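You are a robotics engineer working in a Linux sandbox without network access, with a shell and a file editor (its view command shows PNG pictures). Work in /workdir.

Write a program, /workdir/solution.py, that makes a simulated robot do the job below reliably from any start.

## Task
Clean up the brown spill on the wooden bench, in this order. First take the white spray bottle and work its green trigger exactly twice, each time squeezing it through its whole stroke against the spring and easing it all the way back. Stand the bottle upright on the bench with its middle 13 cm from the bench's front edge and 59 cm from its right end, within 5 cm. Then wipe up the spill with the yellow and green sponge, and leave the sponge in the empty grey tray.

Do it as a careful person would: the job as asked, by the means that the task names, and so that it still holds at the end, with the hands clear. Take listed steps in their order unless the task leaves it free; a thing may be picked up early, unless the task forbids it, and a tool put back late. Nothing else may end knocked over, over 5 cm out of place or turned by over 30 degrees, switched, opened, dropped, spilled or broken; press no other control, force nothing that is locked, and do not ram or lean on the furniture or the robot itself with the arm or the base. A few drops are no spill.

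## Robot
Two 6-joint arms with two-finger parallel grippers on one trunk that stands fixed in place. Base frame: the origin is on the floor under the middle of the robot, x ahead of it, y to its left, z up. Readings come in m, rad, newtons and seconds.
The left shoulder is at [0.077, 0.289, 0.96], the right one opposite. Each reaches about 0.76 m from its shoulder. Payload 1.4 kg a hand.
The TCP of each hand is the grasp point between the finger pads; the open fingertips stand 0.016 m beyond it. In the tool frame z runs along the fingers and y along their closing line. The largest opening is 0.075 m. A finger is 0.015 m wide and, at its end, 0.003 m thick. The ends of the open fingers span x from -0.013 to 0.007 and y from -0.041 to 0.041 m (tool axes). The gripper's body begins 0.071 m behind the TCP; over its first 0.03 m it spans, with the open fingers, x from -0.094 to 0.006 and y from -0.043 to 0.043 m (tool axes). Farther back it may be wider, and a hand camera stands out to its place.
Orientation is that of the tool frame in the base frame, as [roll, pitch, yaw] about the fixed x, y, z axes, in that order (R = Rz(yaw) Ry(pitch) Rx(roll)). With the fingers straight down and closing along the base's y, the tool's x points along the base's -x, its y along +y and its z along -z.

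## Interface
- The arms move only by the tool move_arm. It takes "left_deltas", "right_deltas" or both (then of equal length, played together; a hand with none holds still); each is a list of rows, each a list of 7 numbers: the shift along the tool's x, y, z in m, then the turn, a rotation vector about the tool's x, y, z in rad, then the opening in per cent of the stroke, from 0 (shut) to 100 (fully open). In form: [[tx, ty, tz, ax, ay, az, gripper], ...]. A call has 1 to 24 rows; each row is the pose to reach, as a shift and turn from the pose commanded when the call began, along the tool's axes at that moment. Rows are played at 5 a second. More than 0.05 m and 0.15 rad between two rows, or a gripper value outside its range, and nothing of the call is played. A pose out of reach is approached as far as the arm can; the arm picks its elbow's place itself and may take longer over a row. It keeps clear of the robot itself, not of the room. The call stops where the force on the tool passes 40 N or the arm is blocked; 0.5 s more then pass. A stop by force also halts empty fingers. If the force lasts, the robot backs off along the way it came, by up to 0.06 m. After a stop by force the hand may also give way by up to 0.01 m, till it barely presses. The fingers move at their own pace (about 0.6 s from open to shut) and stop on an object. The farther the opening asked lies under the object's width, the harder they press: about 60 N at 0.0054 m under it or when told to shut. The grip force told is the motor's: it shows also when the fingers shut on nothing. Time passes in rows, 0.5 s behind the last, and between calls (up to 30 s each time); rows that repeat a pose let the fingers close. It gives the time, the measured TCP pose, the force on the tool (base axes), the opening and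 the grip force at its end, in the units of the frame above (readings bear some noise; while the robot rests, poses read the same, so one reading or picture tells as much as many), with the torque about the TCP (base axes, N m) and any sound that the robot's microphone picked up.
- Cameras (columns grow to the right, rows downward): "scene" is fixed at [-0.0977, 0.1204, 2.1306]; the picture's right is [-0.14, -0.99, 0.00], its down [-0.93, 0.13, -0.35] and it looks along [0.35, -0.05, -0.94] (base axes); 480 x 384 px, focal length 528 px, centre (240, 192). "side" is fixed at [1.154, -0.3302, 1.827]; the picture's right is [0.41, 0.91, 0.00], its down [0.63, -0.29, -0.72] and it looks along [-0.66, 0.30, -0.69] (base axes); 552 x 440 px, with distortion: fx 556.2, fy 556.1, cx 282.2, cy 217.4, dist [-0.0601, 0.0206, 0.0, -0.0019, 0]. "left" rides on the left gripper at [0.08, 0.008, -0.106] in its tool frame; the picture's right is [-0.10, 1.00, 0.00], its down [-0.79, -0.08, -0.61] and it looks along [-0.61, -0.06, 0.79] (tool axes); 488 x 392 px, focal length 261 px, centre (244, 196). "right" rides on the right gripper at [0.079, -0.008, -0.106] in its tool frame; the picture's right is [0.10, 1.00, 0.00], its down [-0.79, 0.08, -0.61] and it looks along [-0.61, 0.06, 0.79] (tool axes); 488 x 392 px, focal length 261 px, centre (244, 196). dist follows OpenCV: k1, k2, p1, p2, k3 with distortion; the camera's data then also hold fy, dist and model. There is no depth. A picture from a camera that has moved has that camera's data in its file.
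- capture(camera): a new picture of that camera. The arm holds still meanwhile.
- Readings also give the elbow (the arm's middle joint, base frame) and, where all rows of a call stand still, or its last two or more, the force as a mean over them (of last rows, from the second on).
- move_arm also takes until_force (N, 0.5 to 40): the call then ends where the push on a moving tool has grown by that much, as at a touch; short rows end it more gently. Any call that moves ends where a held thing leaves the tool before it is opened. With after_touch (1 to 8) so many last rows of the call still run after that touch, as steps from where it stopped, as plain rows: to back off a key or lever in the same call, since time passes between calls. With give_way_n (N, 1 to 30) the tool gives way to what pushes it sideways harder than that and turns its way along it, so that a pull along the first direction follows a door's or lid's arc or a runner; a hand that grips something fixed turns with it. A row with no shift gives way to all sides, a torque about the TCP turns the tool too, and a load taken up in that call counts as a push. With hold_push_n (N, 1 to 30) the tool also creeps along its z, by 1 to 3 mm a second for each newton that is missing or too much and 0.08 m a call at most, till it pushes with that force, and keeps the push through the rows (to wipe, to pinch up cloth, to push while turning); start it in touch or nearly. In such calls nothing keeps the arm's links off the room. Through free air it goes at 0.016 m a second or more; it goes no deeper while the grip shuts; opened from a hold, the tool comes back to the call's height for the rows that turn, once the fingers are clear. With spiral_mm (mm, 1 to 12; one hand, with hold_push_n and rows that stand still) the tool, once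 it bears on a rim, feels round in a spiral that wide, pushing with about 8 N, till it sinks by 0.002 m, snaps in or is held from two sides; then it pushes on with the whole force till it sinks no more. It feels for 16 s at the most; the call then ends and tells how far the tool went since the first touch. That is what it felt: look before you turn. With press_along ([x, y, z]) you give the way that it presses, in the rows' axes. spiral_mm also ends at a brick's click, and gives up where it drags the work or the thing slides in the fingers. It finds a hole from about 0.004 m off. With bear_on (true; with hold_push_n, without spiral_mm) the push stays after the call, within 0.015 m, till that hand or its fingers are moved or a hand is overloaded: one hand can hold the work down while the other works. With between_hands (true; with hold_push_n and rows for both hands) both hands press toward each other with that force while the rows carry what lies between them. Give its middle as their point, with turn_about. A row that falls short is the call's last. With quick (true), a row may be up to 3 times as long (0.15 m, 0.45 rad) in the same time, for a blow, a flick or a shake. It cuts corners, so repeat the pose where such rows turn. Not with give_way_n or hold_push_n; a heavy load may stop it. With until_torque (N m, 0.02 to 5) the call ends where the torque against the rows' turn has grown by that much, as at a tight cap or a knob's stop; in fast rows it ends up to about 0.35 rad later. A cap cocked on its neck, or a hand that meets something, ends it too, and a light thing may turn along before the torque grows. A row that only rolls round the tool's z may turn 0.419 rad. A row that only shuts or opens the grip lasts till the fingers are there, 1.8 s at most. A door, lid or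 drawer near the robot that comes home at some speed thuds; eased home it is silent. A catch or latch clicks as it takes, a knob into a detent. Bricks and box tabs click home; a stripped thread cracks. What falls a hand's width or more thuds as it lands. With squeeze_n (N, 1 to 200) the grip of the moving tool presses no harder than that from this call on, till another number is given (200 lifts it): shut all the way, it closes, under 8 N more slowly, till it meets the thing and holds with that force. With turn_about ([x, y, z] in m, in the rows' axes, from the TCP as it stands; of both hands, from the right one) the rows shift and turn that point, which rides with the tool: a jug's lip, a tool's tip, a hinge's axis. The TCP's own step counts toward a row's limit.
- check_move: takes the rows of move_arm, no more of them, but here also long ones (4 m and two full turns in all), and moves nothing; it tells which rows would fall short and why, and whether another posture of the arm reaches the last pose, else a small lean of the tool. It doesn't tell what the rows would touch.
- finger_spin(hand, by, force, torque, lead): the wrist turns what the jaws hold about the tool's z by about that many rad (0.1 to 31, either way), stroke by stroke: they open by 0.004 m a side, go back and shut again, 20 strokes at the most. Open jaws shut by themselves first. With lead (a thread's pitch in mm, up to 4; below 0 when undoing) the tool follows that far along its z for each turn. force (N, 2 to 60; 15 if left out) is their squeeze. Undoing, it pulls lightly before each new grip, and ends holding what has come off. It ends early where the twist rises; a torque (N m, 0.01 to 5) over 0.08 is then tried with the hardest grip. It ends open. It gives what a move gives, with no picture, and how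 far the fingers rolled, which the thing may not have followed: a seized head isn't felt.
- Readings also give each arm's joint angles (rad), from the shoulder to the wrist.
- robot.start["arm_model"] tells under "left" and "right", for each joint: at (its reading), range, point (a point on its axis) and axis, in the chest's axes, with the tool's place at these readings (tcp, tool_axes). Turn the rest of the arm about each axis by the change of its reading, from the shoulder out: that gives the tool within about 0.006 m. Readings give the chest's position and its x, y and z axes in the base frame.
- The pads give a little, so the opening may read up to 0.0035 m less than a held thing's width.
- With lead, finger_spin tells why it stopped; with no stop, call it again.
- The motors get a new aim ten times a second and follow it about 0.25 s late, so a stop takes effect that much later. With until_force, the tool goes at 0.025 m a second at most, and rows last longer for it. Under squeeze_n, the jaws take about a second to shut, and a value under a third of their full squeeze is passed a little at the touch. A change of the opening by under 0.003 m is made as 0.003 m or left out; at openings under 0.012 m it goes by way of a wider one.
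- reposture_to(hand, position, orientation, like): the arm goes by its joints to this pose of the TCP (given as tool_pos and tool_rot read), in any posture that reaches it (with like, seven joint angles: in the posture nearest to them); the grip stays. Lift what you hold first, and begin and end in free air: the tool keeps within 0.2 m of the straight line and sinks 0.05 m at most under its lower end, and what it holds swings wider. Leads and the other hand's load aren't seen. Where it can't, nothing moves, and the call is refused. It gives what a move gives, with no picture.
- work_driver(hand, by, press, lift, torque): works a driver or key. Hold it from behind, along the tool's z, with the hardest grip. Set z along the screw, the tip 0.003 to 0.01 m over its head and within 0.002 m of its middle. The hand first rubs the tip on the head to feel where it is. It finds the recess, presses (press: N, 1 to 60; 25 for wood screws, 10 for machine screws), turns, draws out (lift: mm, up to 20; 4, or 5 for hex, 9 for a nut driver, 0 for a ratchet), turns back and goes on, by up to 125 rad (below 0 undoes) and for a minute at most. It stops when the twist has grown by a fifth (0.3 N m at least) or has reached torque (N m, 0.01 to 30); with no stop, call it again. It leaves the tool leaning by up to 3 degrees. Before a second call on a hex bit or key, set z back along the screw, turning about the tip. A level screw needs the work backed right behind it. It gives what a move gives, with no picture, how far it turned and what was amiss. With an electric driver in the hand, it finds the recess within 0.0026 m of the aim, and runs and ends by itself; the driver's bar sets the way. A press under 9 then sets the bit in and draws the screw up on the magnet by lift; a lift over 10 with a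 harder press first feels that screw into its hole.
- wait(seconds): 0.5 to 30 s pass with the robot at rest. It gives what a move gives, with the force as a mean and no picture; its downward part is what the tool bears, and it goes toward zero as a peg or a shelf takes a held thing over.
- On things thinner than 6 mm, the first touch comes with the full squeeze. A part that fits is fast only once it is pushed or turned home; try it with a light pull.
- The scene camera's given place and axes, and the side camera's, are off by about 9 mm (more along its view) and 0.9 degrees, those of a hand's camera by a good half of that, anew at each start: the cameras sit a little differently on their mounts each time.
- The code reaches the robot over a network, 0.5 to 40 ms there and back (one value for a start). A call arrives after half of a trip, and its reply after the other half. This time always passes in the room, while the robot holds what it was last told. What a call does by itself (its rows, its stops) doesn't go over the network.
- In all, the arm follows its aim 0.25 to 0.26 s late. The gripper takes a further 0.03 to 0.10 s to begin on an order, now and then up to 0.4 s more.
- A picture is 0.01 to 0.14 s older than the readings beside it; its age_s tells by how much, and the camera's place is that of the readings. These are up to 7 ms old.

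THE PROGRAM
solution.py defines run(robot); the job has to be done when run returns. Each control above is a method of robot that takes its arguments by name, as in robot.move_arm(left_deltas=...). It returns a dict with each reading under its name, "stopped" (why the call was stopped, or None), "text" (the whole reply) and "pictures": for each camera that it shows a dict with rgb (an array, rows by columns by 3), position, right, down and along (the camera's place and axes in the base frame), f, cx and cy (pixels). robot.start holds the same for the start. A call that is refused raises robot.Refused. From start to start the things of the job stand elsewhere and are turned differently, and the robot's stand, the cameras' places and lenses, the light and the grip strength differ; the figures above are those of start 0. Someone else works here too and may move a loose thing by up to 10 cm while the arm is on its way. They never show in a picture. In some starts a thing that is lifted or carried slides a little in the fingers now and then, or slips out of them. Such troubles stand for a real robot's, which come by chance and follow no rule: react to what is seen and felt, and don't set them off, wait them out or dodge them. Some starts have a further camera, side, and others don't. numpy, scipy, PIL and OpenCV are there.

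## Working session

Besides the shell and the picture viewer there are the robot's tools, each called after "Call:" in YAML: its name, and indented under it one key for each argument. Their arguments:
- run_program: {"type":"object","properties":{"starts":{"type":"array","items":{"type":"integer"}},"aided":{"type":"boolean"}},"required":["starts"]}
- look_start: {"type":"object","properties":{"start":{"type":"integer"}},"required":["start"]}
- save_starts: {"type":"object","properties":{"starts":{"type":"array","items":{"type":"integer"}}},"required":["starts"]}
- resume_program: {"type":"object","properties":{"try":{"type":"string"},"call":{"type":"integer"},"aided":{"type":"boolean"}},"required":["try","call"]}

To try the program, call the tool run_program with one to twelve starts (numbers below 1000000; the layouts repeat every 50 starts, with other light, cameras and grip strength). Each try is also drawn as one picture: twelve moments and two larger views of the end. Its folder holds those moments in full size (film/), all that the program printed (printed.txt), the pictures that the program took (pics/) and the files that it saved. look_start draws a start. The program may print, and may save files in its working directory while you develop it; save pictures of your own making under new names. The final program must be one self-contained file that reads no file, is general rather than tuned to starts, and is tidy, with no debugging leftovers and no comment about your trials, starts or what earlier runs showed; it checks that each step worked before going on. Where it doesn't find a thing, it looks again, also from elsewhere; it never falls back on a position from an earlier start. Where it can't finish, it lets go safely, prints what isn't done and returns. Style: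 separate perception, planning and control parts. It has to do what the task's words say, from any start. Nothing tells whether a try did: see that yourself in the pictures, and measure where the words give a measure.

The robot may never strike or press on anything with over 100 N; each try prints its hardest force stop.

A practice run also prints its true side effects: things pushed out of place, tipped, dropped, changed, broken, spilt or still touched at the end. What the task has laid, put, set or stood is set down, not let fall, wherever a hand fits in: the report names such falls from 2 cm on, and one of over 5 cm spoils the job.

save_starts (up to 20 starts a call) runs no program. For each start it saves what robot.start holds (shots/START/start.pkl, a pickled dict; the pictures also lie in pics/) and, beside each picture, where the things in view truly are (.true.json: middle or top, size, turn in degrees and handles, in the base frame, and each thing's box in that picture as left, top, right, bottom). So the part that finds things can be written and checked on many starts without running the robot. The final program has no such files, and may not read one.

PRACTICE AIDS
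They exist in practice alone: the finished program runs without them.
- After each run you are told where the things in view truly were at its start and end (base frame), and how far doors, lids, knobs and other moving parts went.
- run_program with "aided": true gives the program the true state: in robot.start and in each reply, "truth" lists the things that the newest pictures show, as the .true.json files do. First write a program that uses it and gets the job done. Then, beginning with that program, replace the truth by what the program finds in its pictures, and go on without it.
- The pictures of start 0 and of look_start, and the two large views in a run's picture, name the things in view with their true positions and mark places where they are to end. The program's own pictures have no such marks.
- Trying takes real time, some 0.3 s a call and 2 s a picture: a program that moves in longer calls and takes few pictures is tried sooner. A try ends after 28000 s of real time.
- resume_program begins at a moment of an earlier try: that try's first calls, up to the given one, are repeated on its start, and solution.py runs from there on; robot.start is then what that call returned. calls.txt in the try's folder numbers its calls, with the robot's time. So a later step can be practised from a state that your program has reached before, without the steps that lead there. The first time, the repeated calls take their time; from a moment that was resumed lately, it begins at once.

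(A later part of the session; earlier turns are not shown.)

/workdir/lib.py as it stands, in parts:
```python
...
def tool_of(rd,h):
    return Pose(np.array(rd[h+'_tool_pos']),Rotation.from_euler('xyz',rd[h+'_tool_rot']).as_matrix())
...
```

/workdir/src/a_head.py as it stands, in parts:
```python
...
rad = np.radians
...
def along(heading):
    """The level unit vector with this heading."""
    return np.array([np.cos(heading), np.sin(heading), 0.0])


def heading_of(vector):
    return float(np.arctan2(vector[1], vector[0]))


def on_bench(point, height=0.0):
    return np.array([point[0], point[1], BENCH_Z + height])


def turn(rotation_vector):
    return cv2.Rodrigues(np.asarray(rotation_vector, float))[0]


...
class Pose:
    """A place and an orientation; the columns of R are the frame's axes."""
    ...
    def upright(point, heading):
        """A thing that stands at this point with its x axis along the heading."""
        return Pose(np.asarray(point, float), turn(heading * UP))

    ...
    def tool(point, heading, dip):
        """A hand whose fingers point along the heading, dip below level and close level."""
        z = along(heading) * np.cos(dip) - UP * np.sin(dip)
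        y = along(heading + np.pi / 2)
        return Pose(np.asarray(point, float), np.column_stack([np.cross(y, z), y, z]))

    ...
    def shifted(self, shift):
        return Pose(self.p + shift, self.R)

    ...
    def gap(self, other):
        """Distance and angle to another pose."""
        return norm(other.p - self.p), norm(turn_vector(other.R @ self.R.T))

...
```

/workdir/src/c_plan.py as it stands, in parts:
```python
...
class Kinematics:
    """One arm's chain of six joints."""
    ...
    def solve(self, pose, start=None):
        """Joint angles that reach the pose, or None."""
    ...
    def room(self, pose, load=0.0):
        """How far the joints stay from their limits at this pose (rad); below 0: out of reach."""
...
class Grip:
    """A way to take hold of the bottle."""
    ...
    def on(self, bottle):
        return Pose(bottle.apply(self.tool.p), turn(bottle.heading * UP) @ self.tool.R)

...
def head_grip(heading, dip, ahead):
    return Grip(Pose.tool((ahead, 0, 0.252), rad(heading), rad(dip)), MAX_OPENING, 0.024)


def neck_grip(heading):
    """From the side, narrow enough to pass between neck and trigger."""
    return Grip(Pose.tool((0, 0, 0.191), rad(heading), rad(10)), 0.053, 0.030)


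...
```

```bash
cd /workdir && cat > t10.py <<'E'
from lib import *
rows=[]
for run in sorted(glob.glob('runs/01[1-4]_*')):
    if not os.path.exists(run+'/log.pkl'): continue
    log=pickle.load(open(run+'/log.pkl','rb')); st=log[0][2]
    chest=Pose(np.array(st["chest position"]),np.array(st["chest axes"]).T); arm=Kinematics(st['arm_model']['right'],chest)
    cmd=tool_of(st,'right'); rd=st
    for i,(n,k,r) in enumerate(log):
        if n!='move_arm': continue
        if 'right_deltas' in k:
            row=np.array(k['right_deltas'][-1]); new=cmd@Pose(row[:3],turn(row[3:6]))
            meas=tool_of(rd if r['stopped'] else r,'right'); q=np.array((rd if r['stopped'] else r)['right_joint angles'])[arm.joints]
            d,a=meas.gap(new); qc=arm.solve(new,q)
            if d>0.045 or r['stopped']: rows.append((d,f"{run[5:]} {i} n={len(k['right_deltas'])} gap {d*1000:.0f} {np.degrees(a):.1f} moved {1000*cmd.gap(new)[0]:.0f}/{1000*tool_of(rd,'right').gap(tool_of(r,'right'))[0]:.0f} dq {None if qc is None else np.round(qc-q,2)} {(r['stopped'] or '')[:55]}"))
            cmd=new
        if r['stopped']: cmd=tool_of(r,'right')
        rd=r
for d,s in sorted(rows)[-45:]: print(s)
print(arm.limits)
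E
python t10.py; python nv.py runs/014_start8 v/m1.png 4 0.8 14 56
```

```text
014_start1 68 n=5 gap 51 10.7 moved 22/16 dq [ 0.   -0.03 -0.02 -0.13  0.03  0.  ] 
014_start0 31 n=3 gap 51 11.5 moved 22/13 dq [-0.   -0.05 -0.04 -0.11  0.02 -0.  ] 
014_start5 171 n=2 gap 51 8.1 moved 9/10 dq [-0.   -0.04 -0.05 -0.05  0.01 -0.  ] 
011_start1 33 n=5 gap 52 9.2 moved 57/2 dq [ 0.   -0.04 -0.03 -0.09 -0.03  0.01] 
013_start4 35 n=2 gap 52 9.8 moved 8/8 dq [-0.   -0.06 -0.03 -0.07 -0.06  0.  ] 
013_start4 34 n=19 gap 52 9.8 moved 102/88 dq [-0.   -0.06 -0.03 -0.07 -0.06  0.  ] 
014_start5 169 n=24 gap 53 8.1 moved 118/111 dq [ 0.   -0.04 -0.05 -0.05  0.01  0.  ] 
014_start5 170 n=2 gap 53 8.3 moved 3/3 dq [ 0.   -0.04 -0.05 -0.05  0.01 -0.  ] 
014_start8 115 n=10 gap 53 10.6 moved 26/20 dq [ 0.   -0.03 -0.05 -0.1   0.04  0.  ] 
014_start0 33 n=22 gap 53 12.0 moved 50/42 dq [-0.   -0.02 -0.04 -0.14 -0.03 -0.  ] 
014_start0 32 n=2 gap 53 11.7 moved 9/7 dq [-0.   -0.05 -0.04 -0.12  0.02 -0.01] 
014_start5 84 n=5 gap 54 8.3 moved 36/21 dq [-0.   -0.03 -0.06 -0.05  0.    0.  ] 
014_start1 33 n=5 gap 54 9.9 moved 58/3 dq [ 0.   -0.04 -0.04 -0.09 -0.03  0.  ] 
014_start8 116 n=2 gap 55 11.1 moved 5/3 dq [ 0.01 -0.03 -0.05 -0.11  0.05 -0.  ] 
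013_start1 33 n=5 gap 55 10.0 moved 58/2 dq [ 0.   -0.05 -0.03 -0.1  -0.03  0.  ] 
014_start1 67 n=11 gap 55 10.7 moved 29/27 dq [ 0.   -0.03 -0.05 -0.11  0.03  0.01] 
014_start0 34 n=2 gap 56 12.6 moved 4/1 dq [-0.01 -0.02 -0.05 -0.14 -0.04 -0.  ] 
013_start4 62 n=7 gap 56 10.6 moved 17/15 dq [ 0.   -0.03 -0.05 -0.1   0.03  0.01] 
011_start1 65 n=11 gap 56 10.8 moved 30/25 dq [ 0.   -0.03 -0.04 -0.11  0.03  0.  ] 
011_start1 34 n=4 gap 58 9.9 moved 25/17 dq [ 0.   -0.05 -0.04 -0.08 -0.03  0.01] 
014_start8 114 n=24 gap 59 11.3 moved 89/82 dq [ 0.01 -0.03 -0.05 -0.12  0.02  0.  ] 
014_start1 34 n=3 gap 59 10.2 moved 23/17 dq [ 0.   -0.05 -0.04 -0.08 -0.03  0.  ] 
014_start1 66 n=24 gap 60 11.7 moved 98/84 dq [-0.   -0.04 -0.03 -0.13 -0.01  0.  ] 
014_start25 200 n=5 gap 60 12.0 moved 65/1 dq [ 0.   -0.04 -0.03 -0.14 -0.02  0.  ] stopped in row 5 (right hand): the arm was blocked; the
014_start8 56 n=5 gap 60 12.8 moved 61/4 dq [-0.   -0.03 -0.04 -0.15 -0.01  0.01] 
011_start1 64 n=24 gap 60 11.4 moved 102/90 dq [ 0.01 -0.04 -0.04 -0.12  0.    0.01] 
013_start4 61 n=24 gap 61 11.3 moved 98/92 dq [ 0.   -0.04 -0.05 -0.1   0.02  0.  ] 
014_start25 148 n=5 gap 63 12.4 moved 72/1 dq [ 0.   -0.03 -0.03 -0.16 -0.02  0.  ] stopped in row 5 (right hand): the arm was blocked; the
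014_start25 173 n=5 gap 65 12.6 moved 69/1 dq [ 0.   -0.04 -0.04 -0.15 -0.02  0.  ] stopped in row 5 (right hand): the arm was blocked; the
014_start5 55 n=5 gap 66 11.2 moved 79/4 dq [-0.   -0.03 -0.04 -0.12  0.    0.  ] 
013_start4 31 n=5 gap 68 11.7 moved 66/3 dq [ 0.   -0.05 -0.04 -0.11 -0.01 -0.  ] 
014_start8 57 n=3 gap 74 15.1 moved 22/8 dq [-0.   -0.05 -0.04 -0.17  0.01  0.  ] 
014_start25 100 n=5 gap 75 13.8 moved 77/1 dq [ 0.   -0.04 -0.04 -0.16 -0.01  0.  ] stopped in row 5 (right hand): the arm was blocked; the
014_start25 125 n=5 gap 75 14.0 moved 75/1 dq [ 0.   -0.04 -0.04 -0.16 -0.02  0.  ] stopped in row 5 (right hand): the arm was blocked; the
013_start1 34 n=3 gap 76 10.1 moved 22/65 dq [ 0.   -0.05 -0.11 -0.01 -0.03  0.  ] stopped in row 3 (right hand): the held thing left the 
014_start25 75 n=5 gap 76 13.9 moved 80/1 dq [ 0.   -0.04 -0.04 -0.17 -0.    0.01] stopped in row 5 (right hand): the arm was blocked; the
014_start5 32 n=5 gap 76 13.2 moved 82/4 dq [-0.   -0.04 -0.04 -0.15  0.01 -0.  ] 
014_start8 58 n=2 gap 76 15.3 moved 12/10 dq [-0.   -0.05 -0.04 -0.18  0.01 -0.  ] 
013_start4 32 n=3 gap 76 12.3 moved 17/8 dq [ 0.   -0.06 -0.06 -0.1  -0.01 -0.  ] 
014_start25 52 n=5 gap 79 14.3 moved 81/1 dq [ 0.   -0.04 -0.04 -0.17 -0.    0.01] stopped in row 5 (right hand): the arm was blocked; the
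013_start4 33 n=2 gap 80 12.9 moved 12/8 dq [ 0.01 -0.06 -0.06 -0.1  -0.01 -0.  ] 
014_start5 56 n=5 gap 89 13.8 moved 35/11 dq [-0.   -0.06 -0.06 -0.11  0.    0.  ] 
014_start25 31 n=5 gap 92 16.4 moved 83/0 dq [ 0.   -0.05 -0.05 -0.19 -0.01  0.  ] stopped in row 5 (right hand): the arm was blocked; the
014_start5 57 n=2 gap 98 15.0 moved 9/12 dq [-0.01 -0.07 -0.08 -0.12 -0.01 -0.  ] stopped in row 2 (right hand): the arm was blocked; the
014_start5 33 n=4 gap 100 13.2 moved 25/5 dq [-0.   -0.06 -0.11 -0.06  0.01 -0.  ] stopped in row 4 (right hand): the arm was blocked; the
[[-2.5831 -1.5359  0.0349 -1.5359  0.0349 -2.0595]
 [ 3.0194  2.0595  3.0543  1.5359  3.1067  2.0595]]
14 find_bottle [ 0.493 -0.142  0.952] h=78 lean=3.3 o=0.84 e=10.9 pivot err [-3. 14.  5.] dh=4 tilt=0
16 find_bottle [ 0.486 -0.15   0.951] h=75 lean=2.6 o=0.89 e=12.8 pivot err [-8.  6.  4.] dh=1 tilt=0
22 track_bottle [ 0.46  -0.157  0.941] h=71 lean=3.8 o=0.56 e=2.0 pivot err [-33.  -2.  -6.] dh=-3 tilt=0
25 track_bottle [ 0.448 -0.162  0.942] h=75 lean=7.6 o=0.59 e=3.4 pivot err [-45.  -4.  -9.] dh=1 tilt=0
28 track_bottle [ 0.453 -0.167  0.937] h=76 lean=10.3 o=0.71 e=3.5 pivot err [-40.  -9. -15.] dh=2 tilt=0
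31 track_bottle [ 0.458 -0.171  0.932] h=76 lean=11.4 o=0.72 e=3.5 pivot err [-34. -12. -20.] dh=2 tilt=0
42 find_bottle [ 0.487 -0.148  0.954] h=92 lean=3.1 o=0.84 e=11.3 pivot err [-6. 10.  7.] dh=4 tilt=0
44 find_bottle [ 0.484 -0.154  0.951] h=92 lean=3.6 o=0.87 e=12.7 pivot err [-9.  5.  5.] dh=4 tilt=0
48 track_bottle [ 0.477 -0.147  0.947] h=85 lean=2.4 o=0.91 e=10.1 pivot err [-14.  12.  -0.] dh=-3 tilt=0
51 track_bottle [ 0.476 -0.144  0.945] h=87 lean=2.0 o=0.90 e=7.4 pivot err [-15.  14.  -3.] dh=-1 tilt=0
```

View /workdir/v/m1.png

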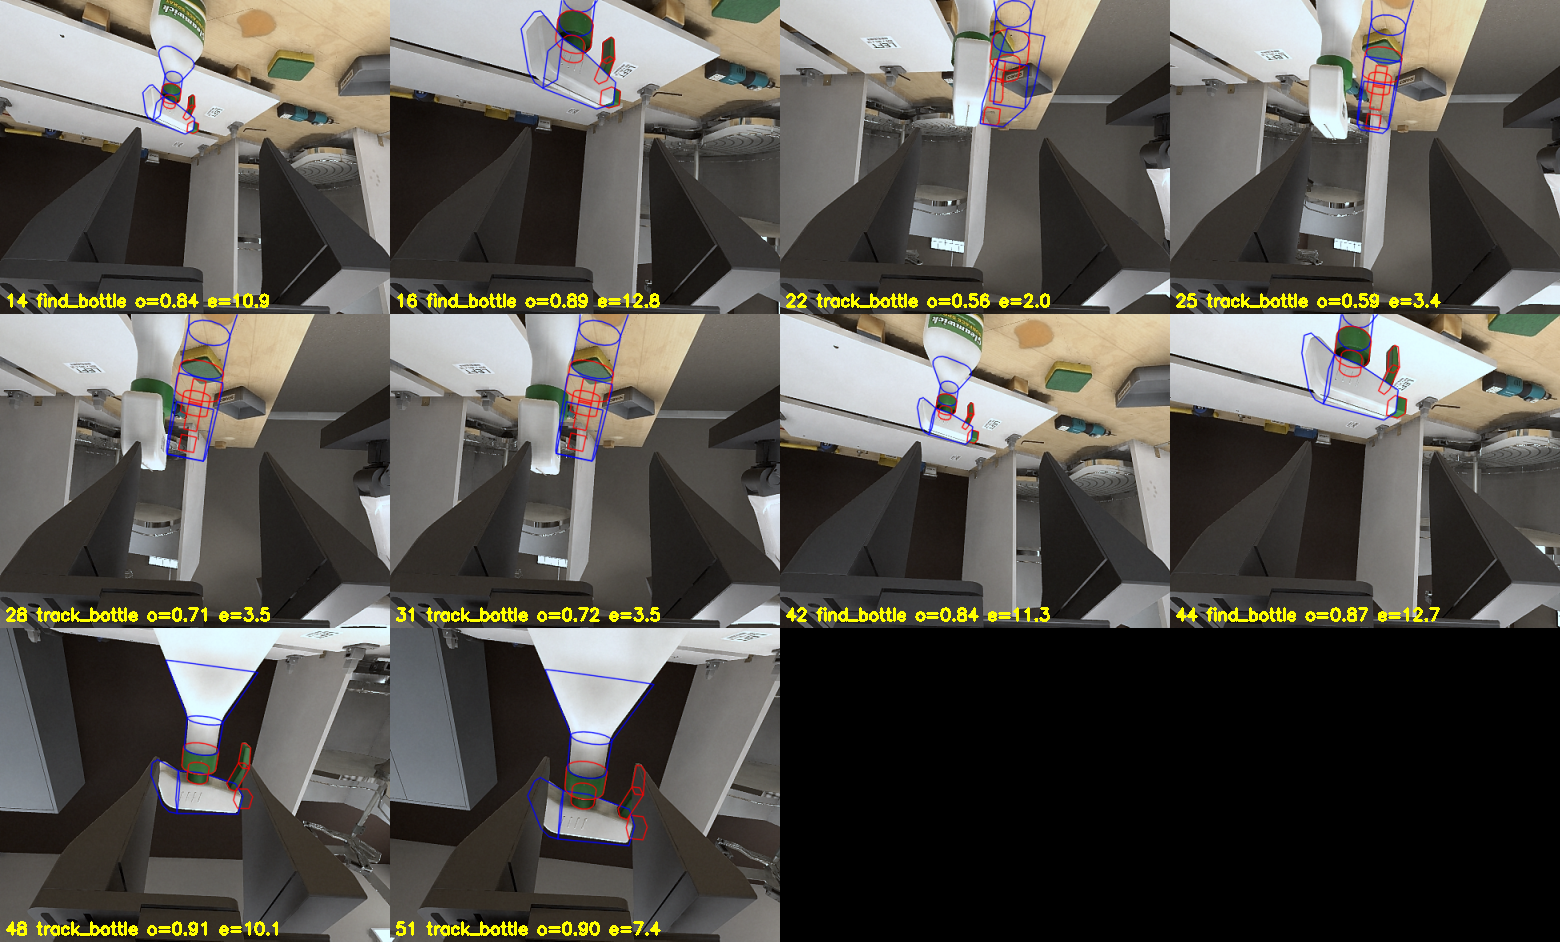

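```bash
cd /workdir && python - <<'E'
import pickle,numpy as np
log=pickle.load(open('runs/014_start25/log.pkl','rb'))
for i in (25,26,27,28,31): print(i,np.round(log[i][1]['right_deltas'],4).tolist()[-1])
print(log[31][2]['text'][:600])
row=log[31][1]['right_deltas'][-1]
open('solution.py','w').write(f'''
import numpy as np
def run(robot):
    row=np.array({row!r})
    def show(tag,r):
        t={{x['name']:x for x in r.get('truth') or []}}
        print(tag,r['t'],r['right_tool_pos'],r['right_gripper_width'],r['right_force'],(r['stopped'] or '')[:60],t['spray bottle']['foot_top_z'][0],t['spray bottle']['tilt'])
        return r['stopped']
    show('0',robot.wait(seconds=0.5))
    for k in range(16):
        if show(k+1,robot.move_arm(right_deltas=[(row*0.1).tolist()]*1)): break
''')
E
```

```text
25 [0.0004, 0.003, 0.0323, 0.0067, -0.0062, -0.0007, 70.6667]
26 [0.0023, 0.0004, 0.0028, 0.0045, 0.001, 0.0061, 70.6667]
27 [-0.0044, 0.0007, 0.0009, -0.0043, -0.0103, 0.0016, 70.6667]
28 [-0.0039, 0.0011, 0.0, -0.0052, -0.0103, -0.0003, 70.6667]
31 [-0.0828, 0.0001, 0.0055, -0.0011, -0.2583, -0.0072, 0.0]
t: 58.6
left_tool_pos: [0.2803, 0.2702, 1.058]
left_tool_rot: [-3.133, 0.354, -3.124]
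left_force: [-1.1, -0.8, -1.3]
left_wrist_torque: [0.01, 0.01, 0.02]
left_gripper_width: 0.075
left_finger_force: 0.2
left_joint angles: [0.14, -0.297, 0.0, 1.758, 1.326, 1.616, 0.147]
left_elbow: [0.004, 0.308, 1.2131]
right_tool_pos: [0.5709, -0.1885, 0.9379]
right_tool_rot: [3.128, 1.456, -2.925]
right_force: [-0.3, 0.3, -0.3]
right_wrist_torque: [0.01, 0.03, -0.03]
right_gripper_width: 0.0319
right_finger_force: 52.7
right_joint angles: [0.208, 0.415, 0.0, 2.265, -0.995, 1.548, -0.002]
right_elbow: [0.184
```

Call:
resume_program:
  try: "014_start25"
  call: 30
  aided: true

```text
start 25: the program ran to its end; ended at 65 s after 10 calls; force stops 0; side effects: spray is still touched; sponge was laid on the spill, not wiped over it; picture: runs/015_start25/film.png
truly, at the start (base frame, m): spray bottle trigger middle [0.571, -0.155, 0.945], turned to -0.0 degrees (shut 0.0, open 20.0); spray bottle middle [0.58, -0.191, 0.855], turned -75.0 degrees; bench front strip top [0.55, 0.0, 0.72], turned -90.0 degrees; sponge middle [0.551, 0.094, 0.736]; fittings tray middle [0.574, 0.363, 0.742], turned -88.0 degrees
truly, at the end (base frame, m): spray bottle trigger middle [0.567, -0.155, 0.945], turned to -0.0 degrees (shut 0.0, open 20.0); spray bottle middle [0.578, -0.19, 0.855], turned -72.0 degrees; bench front strip top [0.55, 0.0, 0.72], turned -90.0 degrees; sponge middle [0.551, 0.094, 0.736]; fittings tray middle [0.574, 0.363, 0.742], turned -88.0 degrees; left door panel middle [0.846, -0.275, 0.78], turned 1.0 degrees; padded batten middle [0.85, -0.365, 0.743], turned -89.0 degrees; padded batten middle [0.85, -0.005, 0.743], turned -91.0 degrees
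truly, parts that move: spray bottle trigger turns from 0 (shut) to 20 (open) degrees: -0 at the start, -0 to -0 on the way, -0 at the end
0 57.6 [0.571, -0.1881, 0.9379] 0.0319 [-2.5, -1.3, -0.4]  0.72 1
1 58.3 [0.5711, -0.1883, 0.9382] 0.0319 [-1.3, -0.8, -0.4]  0.72 1
2 59.0 [0.5708, -0.1884, 0.9386] 0.0319 [1.7, 0.0, 0.8]  0.72 1
3 59.8 [0.5708, -0.1885, 0.9396] 0.0319 [2.4, 0.6, -6.1]  0.72 1
4 60.5 [0.5708, -0.1883, 0.94] 0.0319 [2.8, -0.9, -4.3]  0.72 1
5 61.2 [0.5707, -0.1886, 0.9405] 0.0319 [2.5, 0.1, -7.7]  0.72 1
6 61.9 [0.5706, -0.1884, 0.9409] 0.0319 [3.0, -0.3, -6.4]  0.72 1
7 62.7 [0.5698, -0.1889, 0.9416] 0.0319 [4.9, 0.2, -9.9]  0.72 0
8 63.4 [0.5693, -0.1891, 0.9421] 0.0319 [5.7, 1.4, -9.6]  0.72 0
9 64.6 [0.5664, -0.1889, 0.9376] 0.0319 [-1.7, 0.8, 0.4] stopped in row 1 (right hand): the arm was blocked; the comm 0.72 0
```

```bash
cd /workdir && python - <<'E'
import pickle,numpy as np
log=pickle.load(open('runs/014_start25/log.pkl','rb'))
row=log[31][1]['right_deltas'][-1]
open('solution.py','w').write(f'''
import numpy as np
def run(robot):
    row=np.array({row!r})
    def show(tag,r):
        t={{x['name']:x for x in r.get('truth') or []}}
        print(tag,r['t'],r['right_tool_pos'],r['right_gripper_width'],r['right_force'],(r['stopped'] or '')[:60],t['spray bottle']['foot_top_z'][0],t['spray bottle']['tilt'])
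        return r['stopped']
    rows=[(row*k).tolist() for k in (0.15,0.3,0.45,0.6,0.75,0.9,1.0)]+[(row+[-0.01*k,0,0,0,0,0,0]).tolist() for k in (1,2,3,4)]
    if show('lift',robot.move_arm(right_deltas=rows)): return
    if show('still',robot.move_arm(right_deltas=[[0]*7]*3)): return
    if show('y 1mm',robot.move_arm(right_deltas=[[0,0.001,0,0,0,0,0]]*2)): return
    if show('y -1mm',robot.move_arm(right_deltas=[[0,-0.001,0,0,0,0,0]]*2)): return
    if show('y 3mm',robot.move_arm(right_deltas=[[0,0.003,0,0,0,0,0]]*2)): return
    if show('down 3mm',robot.move_arm(right_deltas=[[0.003,0,0,0,0,0,0]]*2)): return
    if show('down 6mm',robot.move_arm(right_deltas=[[0.006,0,0,0,0,0,0]]*2)): return
    if show('down 10mm',robot.move_arm(right_deltas=[[0.01,0,0,0,0,0,0]]*2)): return
    if show('up 6mm',robot.move_arm(right_deltas=[[-0.006,0,0,0,0,0,0]]*2)): return
    if show('up 10mm',robot.move_arm(right_deltas=[[-0.01,0,0,0,0,0,0]]*2)): return
''')
E
```

```text
(no output)
```

Call:
resume_program:
  try: "014_start25"
  call: 30
  aided: true

```text
start 25: the program ran to its end; ended at 60 s after 1 calls; force stops 0; side effects: spray is still touched; sponge was laid on the spill, not wiped over it; picture: runs/016_start25/film.png
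truly, at the start (base frame, m): spray bottle trigger middle [0.571, -0.155, 0.945], turned to -0.0 degrees (shut 0.0, open 20.0); spray bottle middle [0.58, -0.191, 0.855], turned -75.0 degrees; bench front strip top [0.55, 0.0, 0.72], turned -90.0 degrees; sponge middle [0.551, 0.094, 0.736]; fittings tray middle [0.574, 0.363, 0.742], turned -88.0 degrees
truly, at the end (base frame, m): spray bottle trigger middle [0.569, -0.153, 0.947], turned to -0.0 degrees (shut 0.0, open 20.0); spray bottle middle [0.569, -0.191, 0.857], turned -71.0 degrees; bench front strip top [0.55, 0.0, 0.72], turned -90.0 degrees; sponge middle [0.551, 0.094, 0.736]; fittings tray middle [0.574, 0.363, 0.742], turned -88.0 degrees; left door panel middle [0.846, -0.275, 0.78], turned 1.0 degrees; padded batten middle [0.85, -0.365, 0.743], turned -89.0 degrees; padded batten middle [0.85, -0.005, 0.743], turned -91.0 degrees
truly, parts that move: spray bottle trigger turns from 0 (shut) to 20 (open) degrees: -0 at the start, -0 to -0 on the way, -0 at the end
lift 59.8 [0.5679, -0.1877, 0.9389] 0.0319 [0.9, 1.2, -2.6] stopped in row 11 (right hand): the arm was blocked; the com 0.718 8
```

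```bash
cd /workdir && python - <<'E'
import pickle,numpy as np
log=pickle.load(open('runs/014_start25/log.pkl','rb'))
row=log[31][1]['right_deltas'][-1]
open('solution.py','w').write(f'''
import numpy as np
def run(robot):
    row=np.array({row!r})
    def show(tag,r):
        t={{x['name']:x for x in r.get('truth') or []}}
        print(tag,r['t'],r['right_tool_pos'],r['right_joint angles'],r['right_force'],r['right_wrist_torque'],(r['stopped'] or '')[:160],t['spray bottle']['foot_top_z'][0],t['spray bottle']['tilt'])
        return r['stopped']
    show('0',robot.wait(seconds=0.5))
    if show('0.7',robot.move_arm(right_deltas=[(row*k).tolist() for k in (0.35,0.7)])): return
    for k in range(5):
        if show('back',robot.move_arm(right_deltas=[[-0.005,0,-0.005,0,0,0,0],[-0.01,0,-0.01,0,0,0,0]])): return
''')
E
```

```text
(no output)
```

Call:
resume_program:
  try: "014_start25"
  call: 30
  aided: true

```text
start 25: the program ran to its end; ended at 59 s after 2 calls; force stops 0; side effects: spray is still touched; sponge was laid on the spill, not wiped over it; picture: runs/017_start25/film.png
truly, at the start (base frame, m): spray bottle trigger middle [0.571, -0.155, 0.945], turned to -0.0 degrees (shut 0.0, open 20.0); spray bottle middle [0.58, -0.191, 0.855], turned -75.0 degrees; bench front strip top [0.55, 0.0, 0.72], turned -90.0 degrees; sponge middle [0.551, 0.094, 0.736]; fittings tray middle [0.574, 0.363, 0.742], turned -88.0 degrees
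truly, at the end (base frame, m): spray bottle trigger middle [0.572, -0.156, 0.945], turned to -0.0 degrees (shut 0.0, open 20.0); spray bottle middle [0.582, -0.191, 0.855], turned -72.0 degrees; bench front strip top [0.55, 0.0, 0.72], turned -90.0 degrees; sponge middle [0.551, 0.094, 0.736]; fittings tray middle [0.574, 0.363, 0.742], turned -88.0 degrees; left door panel middle [0.846, -0.275, 0.78], turned 1.0 degrees; padded batten middle [0.85, -0.365, 0.743], turned -89.0 degrees; padded batten middle [0.85, -0.005, 0.743], turned -91.0 degrees
truly, parts that move: spray bottle trigger turns from 0 (shut) to 20 (open) degrees: -0 at the start, -0 to -0 on the way, -0 at the end
0 57.6 [0.571, -0.1881, 0.9379] [0.209, 0.417, 0.0, 2.265, -1.0, 1.548, -0.002] [-2.5, -1.3, -0.4] [0.03, -0.03, -0.02]  0.72 1
0.7 59.0 [0.5711, -0.1891, 0.9375] [0.208, 0.415, 0.0, 2.265, -0.998, 1.55, -0.002] [-1.0, 0.5, 0.0] [0.01, 0.14, -0.04] stopped in row 2 (right hand): the arm was blocked; the commanded pose is now the measured one 0.72 1
```

```bash
cd /workdir && python - <<'E'
import pickle,numpy as np
log=pickle.load(open('runs/014_start5/log.pkl','rb'))
for i in (32,33,55,56,57): print(i,np.round(log[i][1]['right_deltas'],4).tolist()[-1],log[i][2]['t'],log[i][2]['right_joint angles'])
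open('solution.py','w').write(f'''
import numpy as np
def run(robot):
    def show(tag,r):
        t={{x['name']:x for x in r.get('truth') or []}}
        print(tag,r['t'],r['right_tool_pos'],r['right_force'],(r['stopped'] or '')[:60],t['spray bottle']['foot_top_z'][0],t['spray bottle']['tilt'])
        return r['stopped']
    show('0',robot.wait(seconds=0.5))
    if show('still',robot.move_arm(right_deltas=[[0]*7]*3)): return
    if show('y 1mm',robot.move_arm(right_deltas=[[0,0.001,0,0,0,0,0]]*2)): return
    if show('y -1mm',robot.move_arm(right_deltas=[[0,-0.001,0,0,0,0,0]]*2)): return
    if show('y 5mm',robot.move_arm(right_deltas=[[0,0.005,0,0,0,0,0]]*2)): return
    if show('y 10mm',robot.move_arm(right_deltas=[[0,0.01,0,0,0,0,0]]*2)): return
    for k in range(8):
        if show('up 3mm',robot.move_arm(right_deltas=[[-0.003,0,-0.001,0,0,0,0]]*2)): return
''')
E
```

```text
32 [-0.0807, 0.0031, -0.0132, -0.013, -0.2287, 0.067, 0.0] 55.8 [0.386, 0.471, 0.0, 1.642, -0.134, 1.852, 0.115]
33 [-0.0239, 0.0008, -0.0063, -0.0001, -0.0006, 0.0002, 0.0] 57.6 [0.386, 0.475, 0.0, 1.595, -0.03, 1.845, 0.117]
55 [-0.0781, 0.0028, -0.0119, -0.0108, -0.225, 0.0627, 0.0] 91.2 [0.389, 0.4, 0.0, 1.745, -0.159, 1.848, 0.11]
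56 [-0.0336, 0.0008, -0.0097, -0.0001, -0.0009, 0.0002, 0.0] 92.7 [0.387, 0.396, 0.0, 1.67, -0.038, 1.847, 0.11]
57 [-0.0093, -0.0012, 0.0009, -0.0068, -0.0201, 0.0034, 0.0] 94.1 [0.386, 0.403, 0.0, 1.662, 0.014, 1.826, 0.113]
```

Call:
resume_program:
  try: "014_start5"
  call: 56
  aided: true

```text
start 5: the program ran to its end; ended at 95 s after 2 calls; force stops 0; side effects: spray is still touched; sponge was laid on the spill, not wiped over it; picture: runs/018_start5/film.png
truly, at the start (base frame, m): spray bottle trigger middle [0.58, -0.123, 0.945], turned to -0.0 degrees (shut 0.0, open 20.0); spray bottle middle [0.616, -0.12, 0.855], turned 5.0 degrees; bench front strip top [0.55, 0.1, 0.72], turned -90.0 degrees; sponge middle [0.517, 0.186, 0.736]; fittings tray middle [0.498, 0.448, 0.742], turned 153.0 degrees
truly, at the end (base frame, m): spray bottle trigger middle [0.554, -0.131, 0.951], turned to -0.0 degrees (shut 0.0, open 20.0); spray bottle middle [0.584, -0.13, 0.858], turned 6.0 degrees; bench front strip top [0.55, 0.1, 0.72], turned -90.0 degrees; sponge middle [0.517, 0.186, 0.736]; fittings tray middle [0.498, 0.448, 0.742], turned 153.0 degrees; left door panel middle [0.846, -0.175, 0.78], turned 1.0 degrees; padded batten middle [0.85, -0.265, 0.743], turned -89.0 degrees; padded batten middle [0.85, 0.095, 0.743], turned -91.0 degrees
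truly, parts that move: spray bottle trigger turns from 0 (shut) to 20 (open) degrees: -0 at the start, -0 to -0 on the way, -0 at the end
0 93.7 [0.5917, -0.1263, 0.9965] [0.6, -0.2, -10.8]  0.727 3
still 95.3 [0.5864, -0.1263, 0.9861] [-1.5, -0.1, -3.5] stopped in row 3 (right hand): the arm was blocked; the comm 0.718 5
```

```bash
cd /workdir && cat > solution.py <<'E'
import numpy as np
def run(robot):
    def show(tag,r):
        t={x['name']:x for x in r.get('truth') or []}
        print(tag,r['t'],r['right_tool_pos'],r['right_force'],(r['stopped'] or '')[:60],t['spray bottle']['foot_top_z'][0],t['spray bottle']['tilt'])
        return r['stopped']
    if show('give way',robot.move_arm(right_deltas=[[0]*7]*3,give_way_n=30)): return
    if show('left moves',robot.move_arm(left_deltas=[[0,0,0,0,0,0,100]]*3)): return
    if show('down 40',robot.move_arm(right_deltas=[[0.018,0,0.008,0,0,0,0],[0.036,0,0.016,0,0,0,0]])): return
    if show('still',robot.move_arm(right_deltas=[[0]*7]*3)): return
    for k in range(12):
        if show('up 4mm',robot.move_arm(right_deltas=[[-0.0036,0,-0.0016,0,0,0,0]]*3)): return
E
```

```text
(no output)
```

Call:
resume_program:
  try: "014_start5"
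  call: 56
  aided: true

```text
start 5: the program ran to its end; ended at 94 s after 1 calls; force stops 0; side effects: spray is still touched; sponge was laid on the spill, not wiped over it; picture: runs/019_start5/film.png
truly, at the start (base frame, m): spray bottle trigger middle [0.58, -0.123, 0.945], turned to -0.0 degrees (shut 0.0, open 20.0); spray bottle middle [0.616, -0.12, 0.855], turned 5.0 degrees; bench front strip top [0.55, 0.1, 0.72], turned -90.0 degrees; sponge middle [0.517, 0.186, 0.736]; fittings tray middle [0.498, 0.448, 0.742], turned 153.0 degrees
truly, at the end (base frame, m): spray bottle trigger middle [0.554, -0.131, 0.951], turned to -0.0 degrees (shut 0.0, open 20.0); spray bottle middle [0.584, -0.13, 0.858], turned 6.0 degrees; bench front strip top [0.55, 0.1, 0.72], turned -90.0 degrees; sponge middle [0.517, 0.186, 0.736]; fittings tray middle [0.498, 0.448, 0.742], turned 153.0 degrees; left door panel middle [0.846, -0.175, 0.78], turned 1.0 degrees; padded batten middle [0.85, -0.265, 0.743], turned -89.0 degrees; padded batten middle [0.85, 0.095, 0.743], turned -91.0 degrees
truly, parts that move: spray bottle trigger turns from 0 (shut) to 20 (open) degrees: -0 at the start, -0 to -0 on the way, -0 at the end
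give way 94.3 [0.5864, -0.1262, 0.9861] [-1.3, -0.4, -2.1] stopped in row 3 (right hand): the arm was blocked; the comm 0.718 5
```

```bash
cd /workdir && sed -i "/give way/d" solution.py
```

```text
(no output)
```

Call:
resume_program:
  try: "014_start5"
  call: 56
  aided: true

```text
start 5: the program ran to its end; ended at 95 s after 2 calls; force stops 0; side effects: spray is still touched; sponge was laid on the spill, not wiped over it; picture: runs/020_start5/film.png
truly, at the start (base frame, m): spray bottle trigger middle [0.58, -0.123, 0.945], turned to -0.0 degrees (shut 0.0, open 20.0); spray bottle middle [0.616, -0.12, 0.855], turned 5.0 degrees; bench front strip top [0.55, 0.1, 0.72], turned -90.0 degrees; sponge middle [0.517, 0.186, 0.736]; fittings tray middle [0.498, 0.448, 0.742], turned 153.0 degrees
truly, at the end (base frame, m): spray bottle trigger middle [0.57, -0.126, 0.945], turned to -0.0 degrees (shut 0.0, open 20.0); spray bottle middle [0.606, -0.122, 0.855], turned 5.0 degrees; bench front strip top [0.55, 0.1, 0.72], turned -90.0 degrees; sponge middle [0.517, 0.186, 0.736]; fittings tray middle [0.498, 0.448, 0.742], turned 153.0 degrees; left door panel middle [0.846, -0.175, 0.78], turned 1.0 degrees; padded batten middle [0.85, -0.265, 0.743], turned -89.0 degrees; padded batten middle [0.85, 0.095, 0.743], turned -91.0 degrees
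truly, parts that move: spray bottle trigger turns from 0 (shut) to 20 (open) degrees: -0 at the start, -0 to -0 on the way, -0 at the end
left moves 93.8 [0.5917, -0.1263, 0.9965] [0.6, -0.2, -10.8]  0.727 3
down 40 95.2 [0.5986, -0.1219, 0.9826] [-1.0, 0.1, -1.2] stopped in row 2 (right hand): the arm was blocked; the comm 0.72 0
```

```bash
cd /workdir && cat > t11.py <<'E'
from lib import *
st=pickle.load(open('shots/0/start.pkl','rb'))
chest=Pose(np.array(st["chest position"]),np.array(st["chest axes"]).T)
R=Kinematics(st['arm_model']['right'],chest); L=Kinematics(st['arm_model']['left'],chest)
def before(g,b,d):
    t=g.on(b); return t.shifted(-d*along(heading_of(t.R[:,2])))
def table(arm,grips,spots):
  for spot in spots:
    print(spot)
    for name,g,off in grips:
        s=''
        for h in range(-120,121,10):
            b=Pose.upright(on_bench(spot),rad(h-off)); t=g.on(b); r=before(g,b,0.075)
            a=min(arm.room(t,7.5),arm.room(t)); c=arm.room(r); o=arm.room(Pose(on_bench(r.p,0.33),r.R))
            s+=' .' if a<0.04 else ' s' if c<0.04 else ' o' if o<0.02 else ' #'
        print(f'{name:8}',s)
print(' '*8,''.join(f'{abs(h)//10:2d}' for h in range(-120,121,10)))
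G=[('h55',head_grip(0,55,0),0),('h40',head_grip(0,40,0),0),('h25',head_grip(0,25,0),0),('h10',head_grip(0,10,0),0),('n10',neck_grip(90),90),('n25',Grip(Pose.tool((0,0,0.191),rad(90),rad(25)),0.053,0.03),90)]
table(R,G,[(0.36,-0.25),(0.40,-0.2),(0.42,-0.18),(0.40,-0.1),(0.5,-0.25),(0.5,-0.1),(0.6,-0.2),(0.62,-0.05),(0.68,-0.1)])
print('LEFT'); table(L,G[1:5],[(0.36,-0.25),(0.42,-0.18),(0.5,-0.1),(0.6,-0.05)])
E
python t11.py
```

```text
         121110 9 8 7 6 5 4 3 2 1 0 1 2 3 4 5 6 7 8 9101112
(0.36, -0.25)
h55       . . . . s o o o # # # # # # # # # # # o o o s . .
h40       . . . . . s o o # # # # # # # # # # # o o s . . .
h25       . . . . . . s o # # # # # # # # # # # s s . . . .
h10       . . . . . . . . s # # # # # # # s s . . . . . . .
n10       . . . . . . . . s # # . . . . . s s . . . . . . .
n25       . . . . . . s o # # # # # s # # # # # s s . . . .
(0.4, -0.2)
h55       . . . . . s o o # # # # # # # # # # # # o o s . .
h40       . . . . . . s o # # # # # # # # # # # # o o s . .
h25       . . . . . . s s # # # # # # # # # # # # o s . . .
h10       . . . . . . . . s # # # # # # # # # s . . . . . .
n10       . . . . . . . . s # # # s s s s s # s . . . . . .
n25       . . . . . . s o # # # # # # # # # # # # o s . . .
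(0.42, -0.18)
h55       . . . . . s o o # # # # # # # # # # # # # o s . .
h40       . . . . . . s o # # # # # # # # # # # # # o s . .
h25       . . . . . . . s # # # # # # # # # # # # o s . . .
h10       . . . . . . . . s # # # # # # # # # s . . . . . .
n10       . . . . . . . . s # # # s s s s # # s . . . . . .
n25       . . . . . . s o # # # # # # # # # # # # o s s . .
(0.4, -0.1)
h55       . . . . . . . s o # # # # # # # # # # # # # o s .
h40       . . . . . . . s o # # # # # # # # # # # # # o s .
h25       . . . . . . . . s # # # # # # # # # # # # # s . .
h10       . . . . . . . . s s # # # # # # # # # # s . . . .
n10       . . . . . . . . s s # # # # s s s # # # s . . . .
n25       . . . . . . . s o # # # # # # # # # # # # # o s .
(0.5, -0.25)
h55       . . . . . s o # # # # # # # # # # # # o o . . . .
h40       . . . . . s o # # # # # # # # # # # # o s . . . .
h25       . . . . . s o # # # # # # # # # # # # o s . . . .
h10       . . . . . . . # # # # # # # # # # # s . . . . . .
n10       . . . . . . . # # # # # # # # # # # s . . . . . .
n25       . . . . . s o # # # # # # # # # # # # o s . . . .
(0.5, -0.1)
h55       . . . . . . . . o o # # # # # # # # # # o o . . .
h40       . . . . . . . s o # # # # # # # # # # # # o s . .
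h25       . . . . . . . s o # # # # # # # # # # # # o s . .
h10       . . . . . . . . o # # # # # # # # # # # . . . . .
n10       . . . . . . . . o # # # # # # # # # # # . . . . .
n25       . . . . . . . s o # # # # # # # # # # # # o s . .
(0.6, -0.2)
h55       . . . . . . . . . o # # # # # # # # . . . . . . .
h40       . . . . . . . o # # # # # # # # # # # o . . . . .
h25       . . . . . . . o # # # # # # # # # # # # . . . . .
h10       . . . . . . . # # # # # # # # # # # # . . . . . .
n10       . . . . . . . # # # # # # # # # # # # . . . . . .
n25       . . . . . . s o # # # # # # # # # # # # s . . . .
(0.62, -0.05)
h55       . . . . . . . . . . . . . . . . . . . . . . . . .
h40       . . . . . . . . . . . # # # # # # # # . . . . . .
h25       . . . . . . . . . o # # # # # # # # # # . . . . .
h10       . . . . . . . . s # # # # # # # # # # # # . . . .
n10       . . . . . . . . o # # # # # # # # # # # # . . . .
n25       . . . . . . . . . o # # # # # # # # # # o . . . .
(0.68, -0.1)
h55       . . . . . . . . . . . . . . . . . . . . . . . . .
h40       . . . . . . . . . . . . . . . . . . . . . . . . .
h25       . . . . . . . . . . # # # # # # # # # . . . . . .
h10       . . . . . . . . o # # # # # # # # # # # . . . . .
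n10       . . . . . . . . o # # # # # # # # # # # . . . . .
n25       . . . . . . . . . o # # # # # # # # # . . . . . .
LEFT
(0.36, -0.25)
h40       . . . # # # # # # . . . . . . . . . . . . . . . .
h25       . # # # # # # # # # # o . . . . . . . . . . . . .
h10       s # # # # # # # # # # # o . . . . . . . . . . . .
n10       s # # # # # # # # # # # o . . . . . . . . . . . .
(0.42, -0.18)
h40       . . . # # # # # # # # o . . . . . . . . . . . . .
h25       . o # # # # # # # # # # # . . . . . . . . . . . .
h10       . s # # # # # # # # # # # o . . . . . . . . . . .
n10       . s # # # # # # # # # # # o . . . . . . . . . . .
(0.5, -0.1)
h40       . . . . # # # # # # # # # . . . . . . . . . . . .
h25       . . o # # # # # # # # # # # . . . . . . . . . . .
h10       . . s # # # # # # # # # # # o . . . . . . . . . .
n10       . . s # # # # # # # # # # # o . . . . . . . . . .
(0.6, -0.05)
h40       . . . . . . . . # # # . . . . . . . . . . . . . .
h25       . . . . o # # # # # # # # # . . . . . . . . . . .
h10       . . . o # # # # # # # # # # # . . . . . . . . . .
n10       . . . o # # # # # # # # # # # s . . . . . . . . .
```

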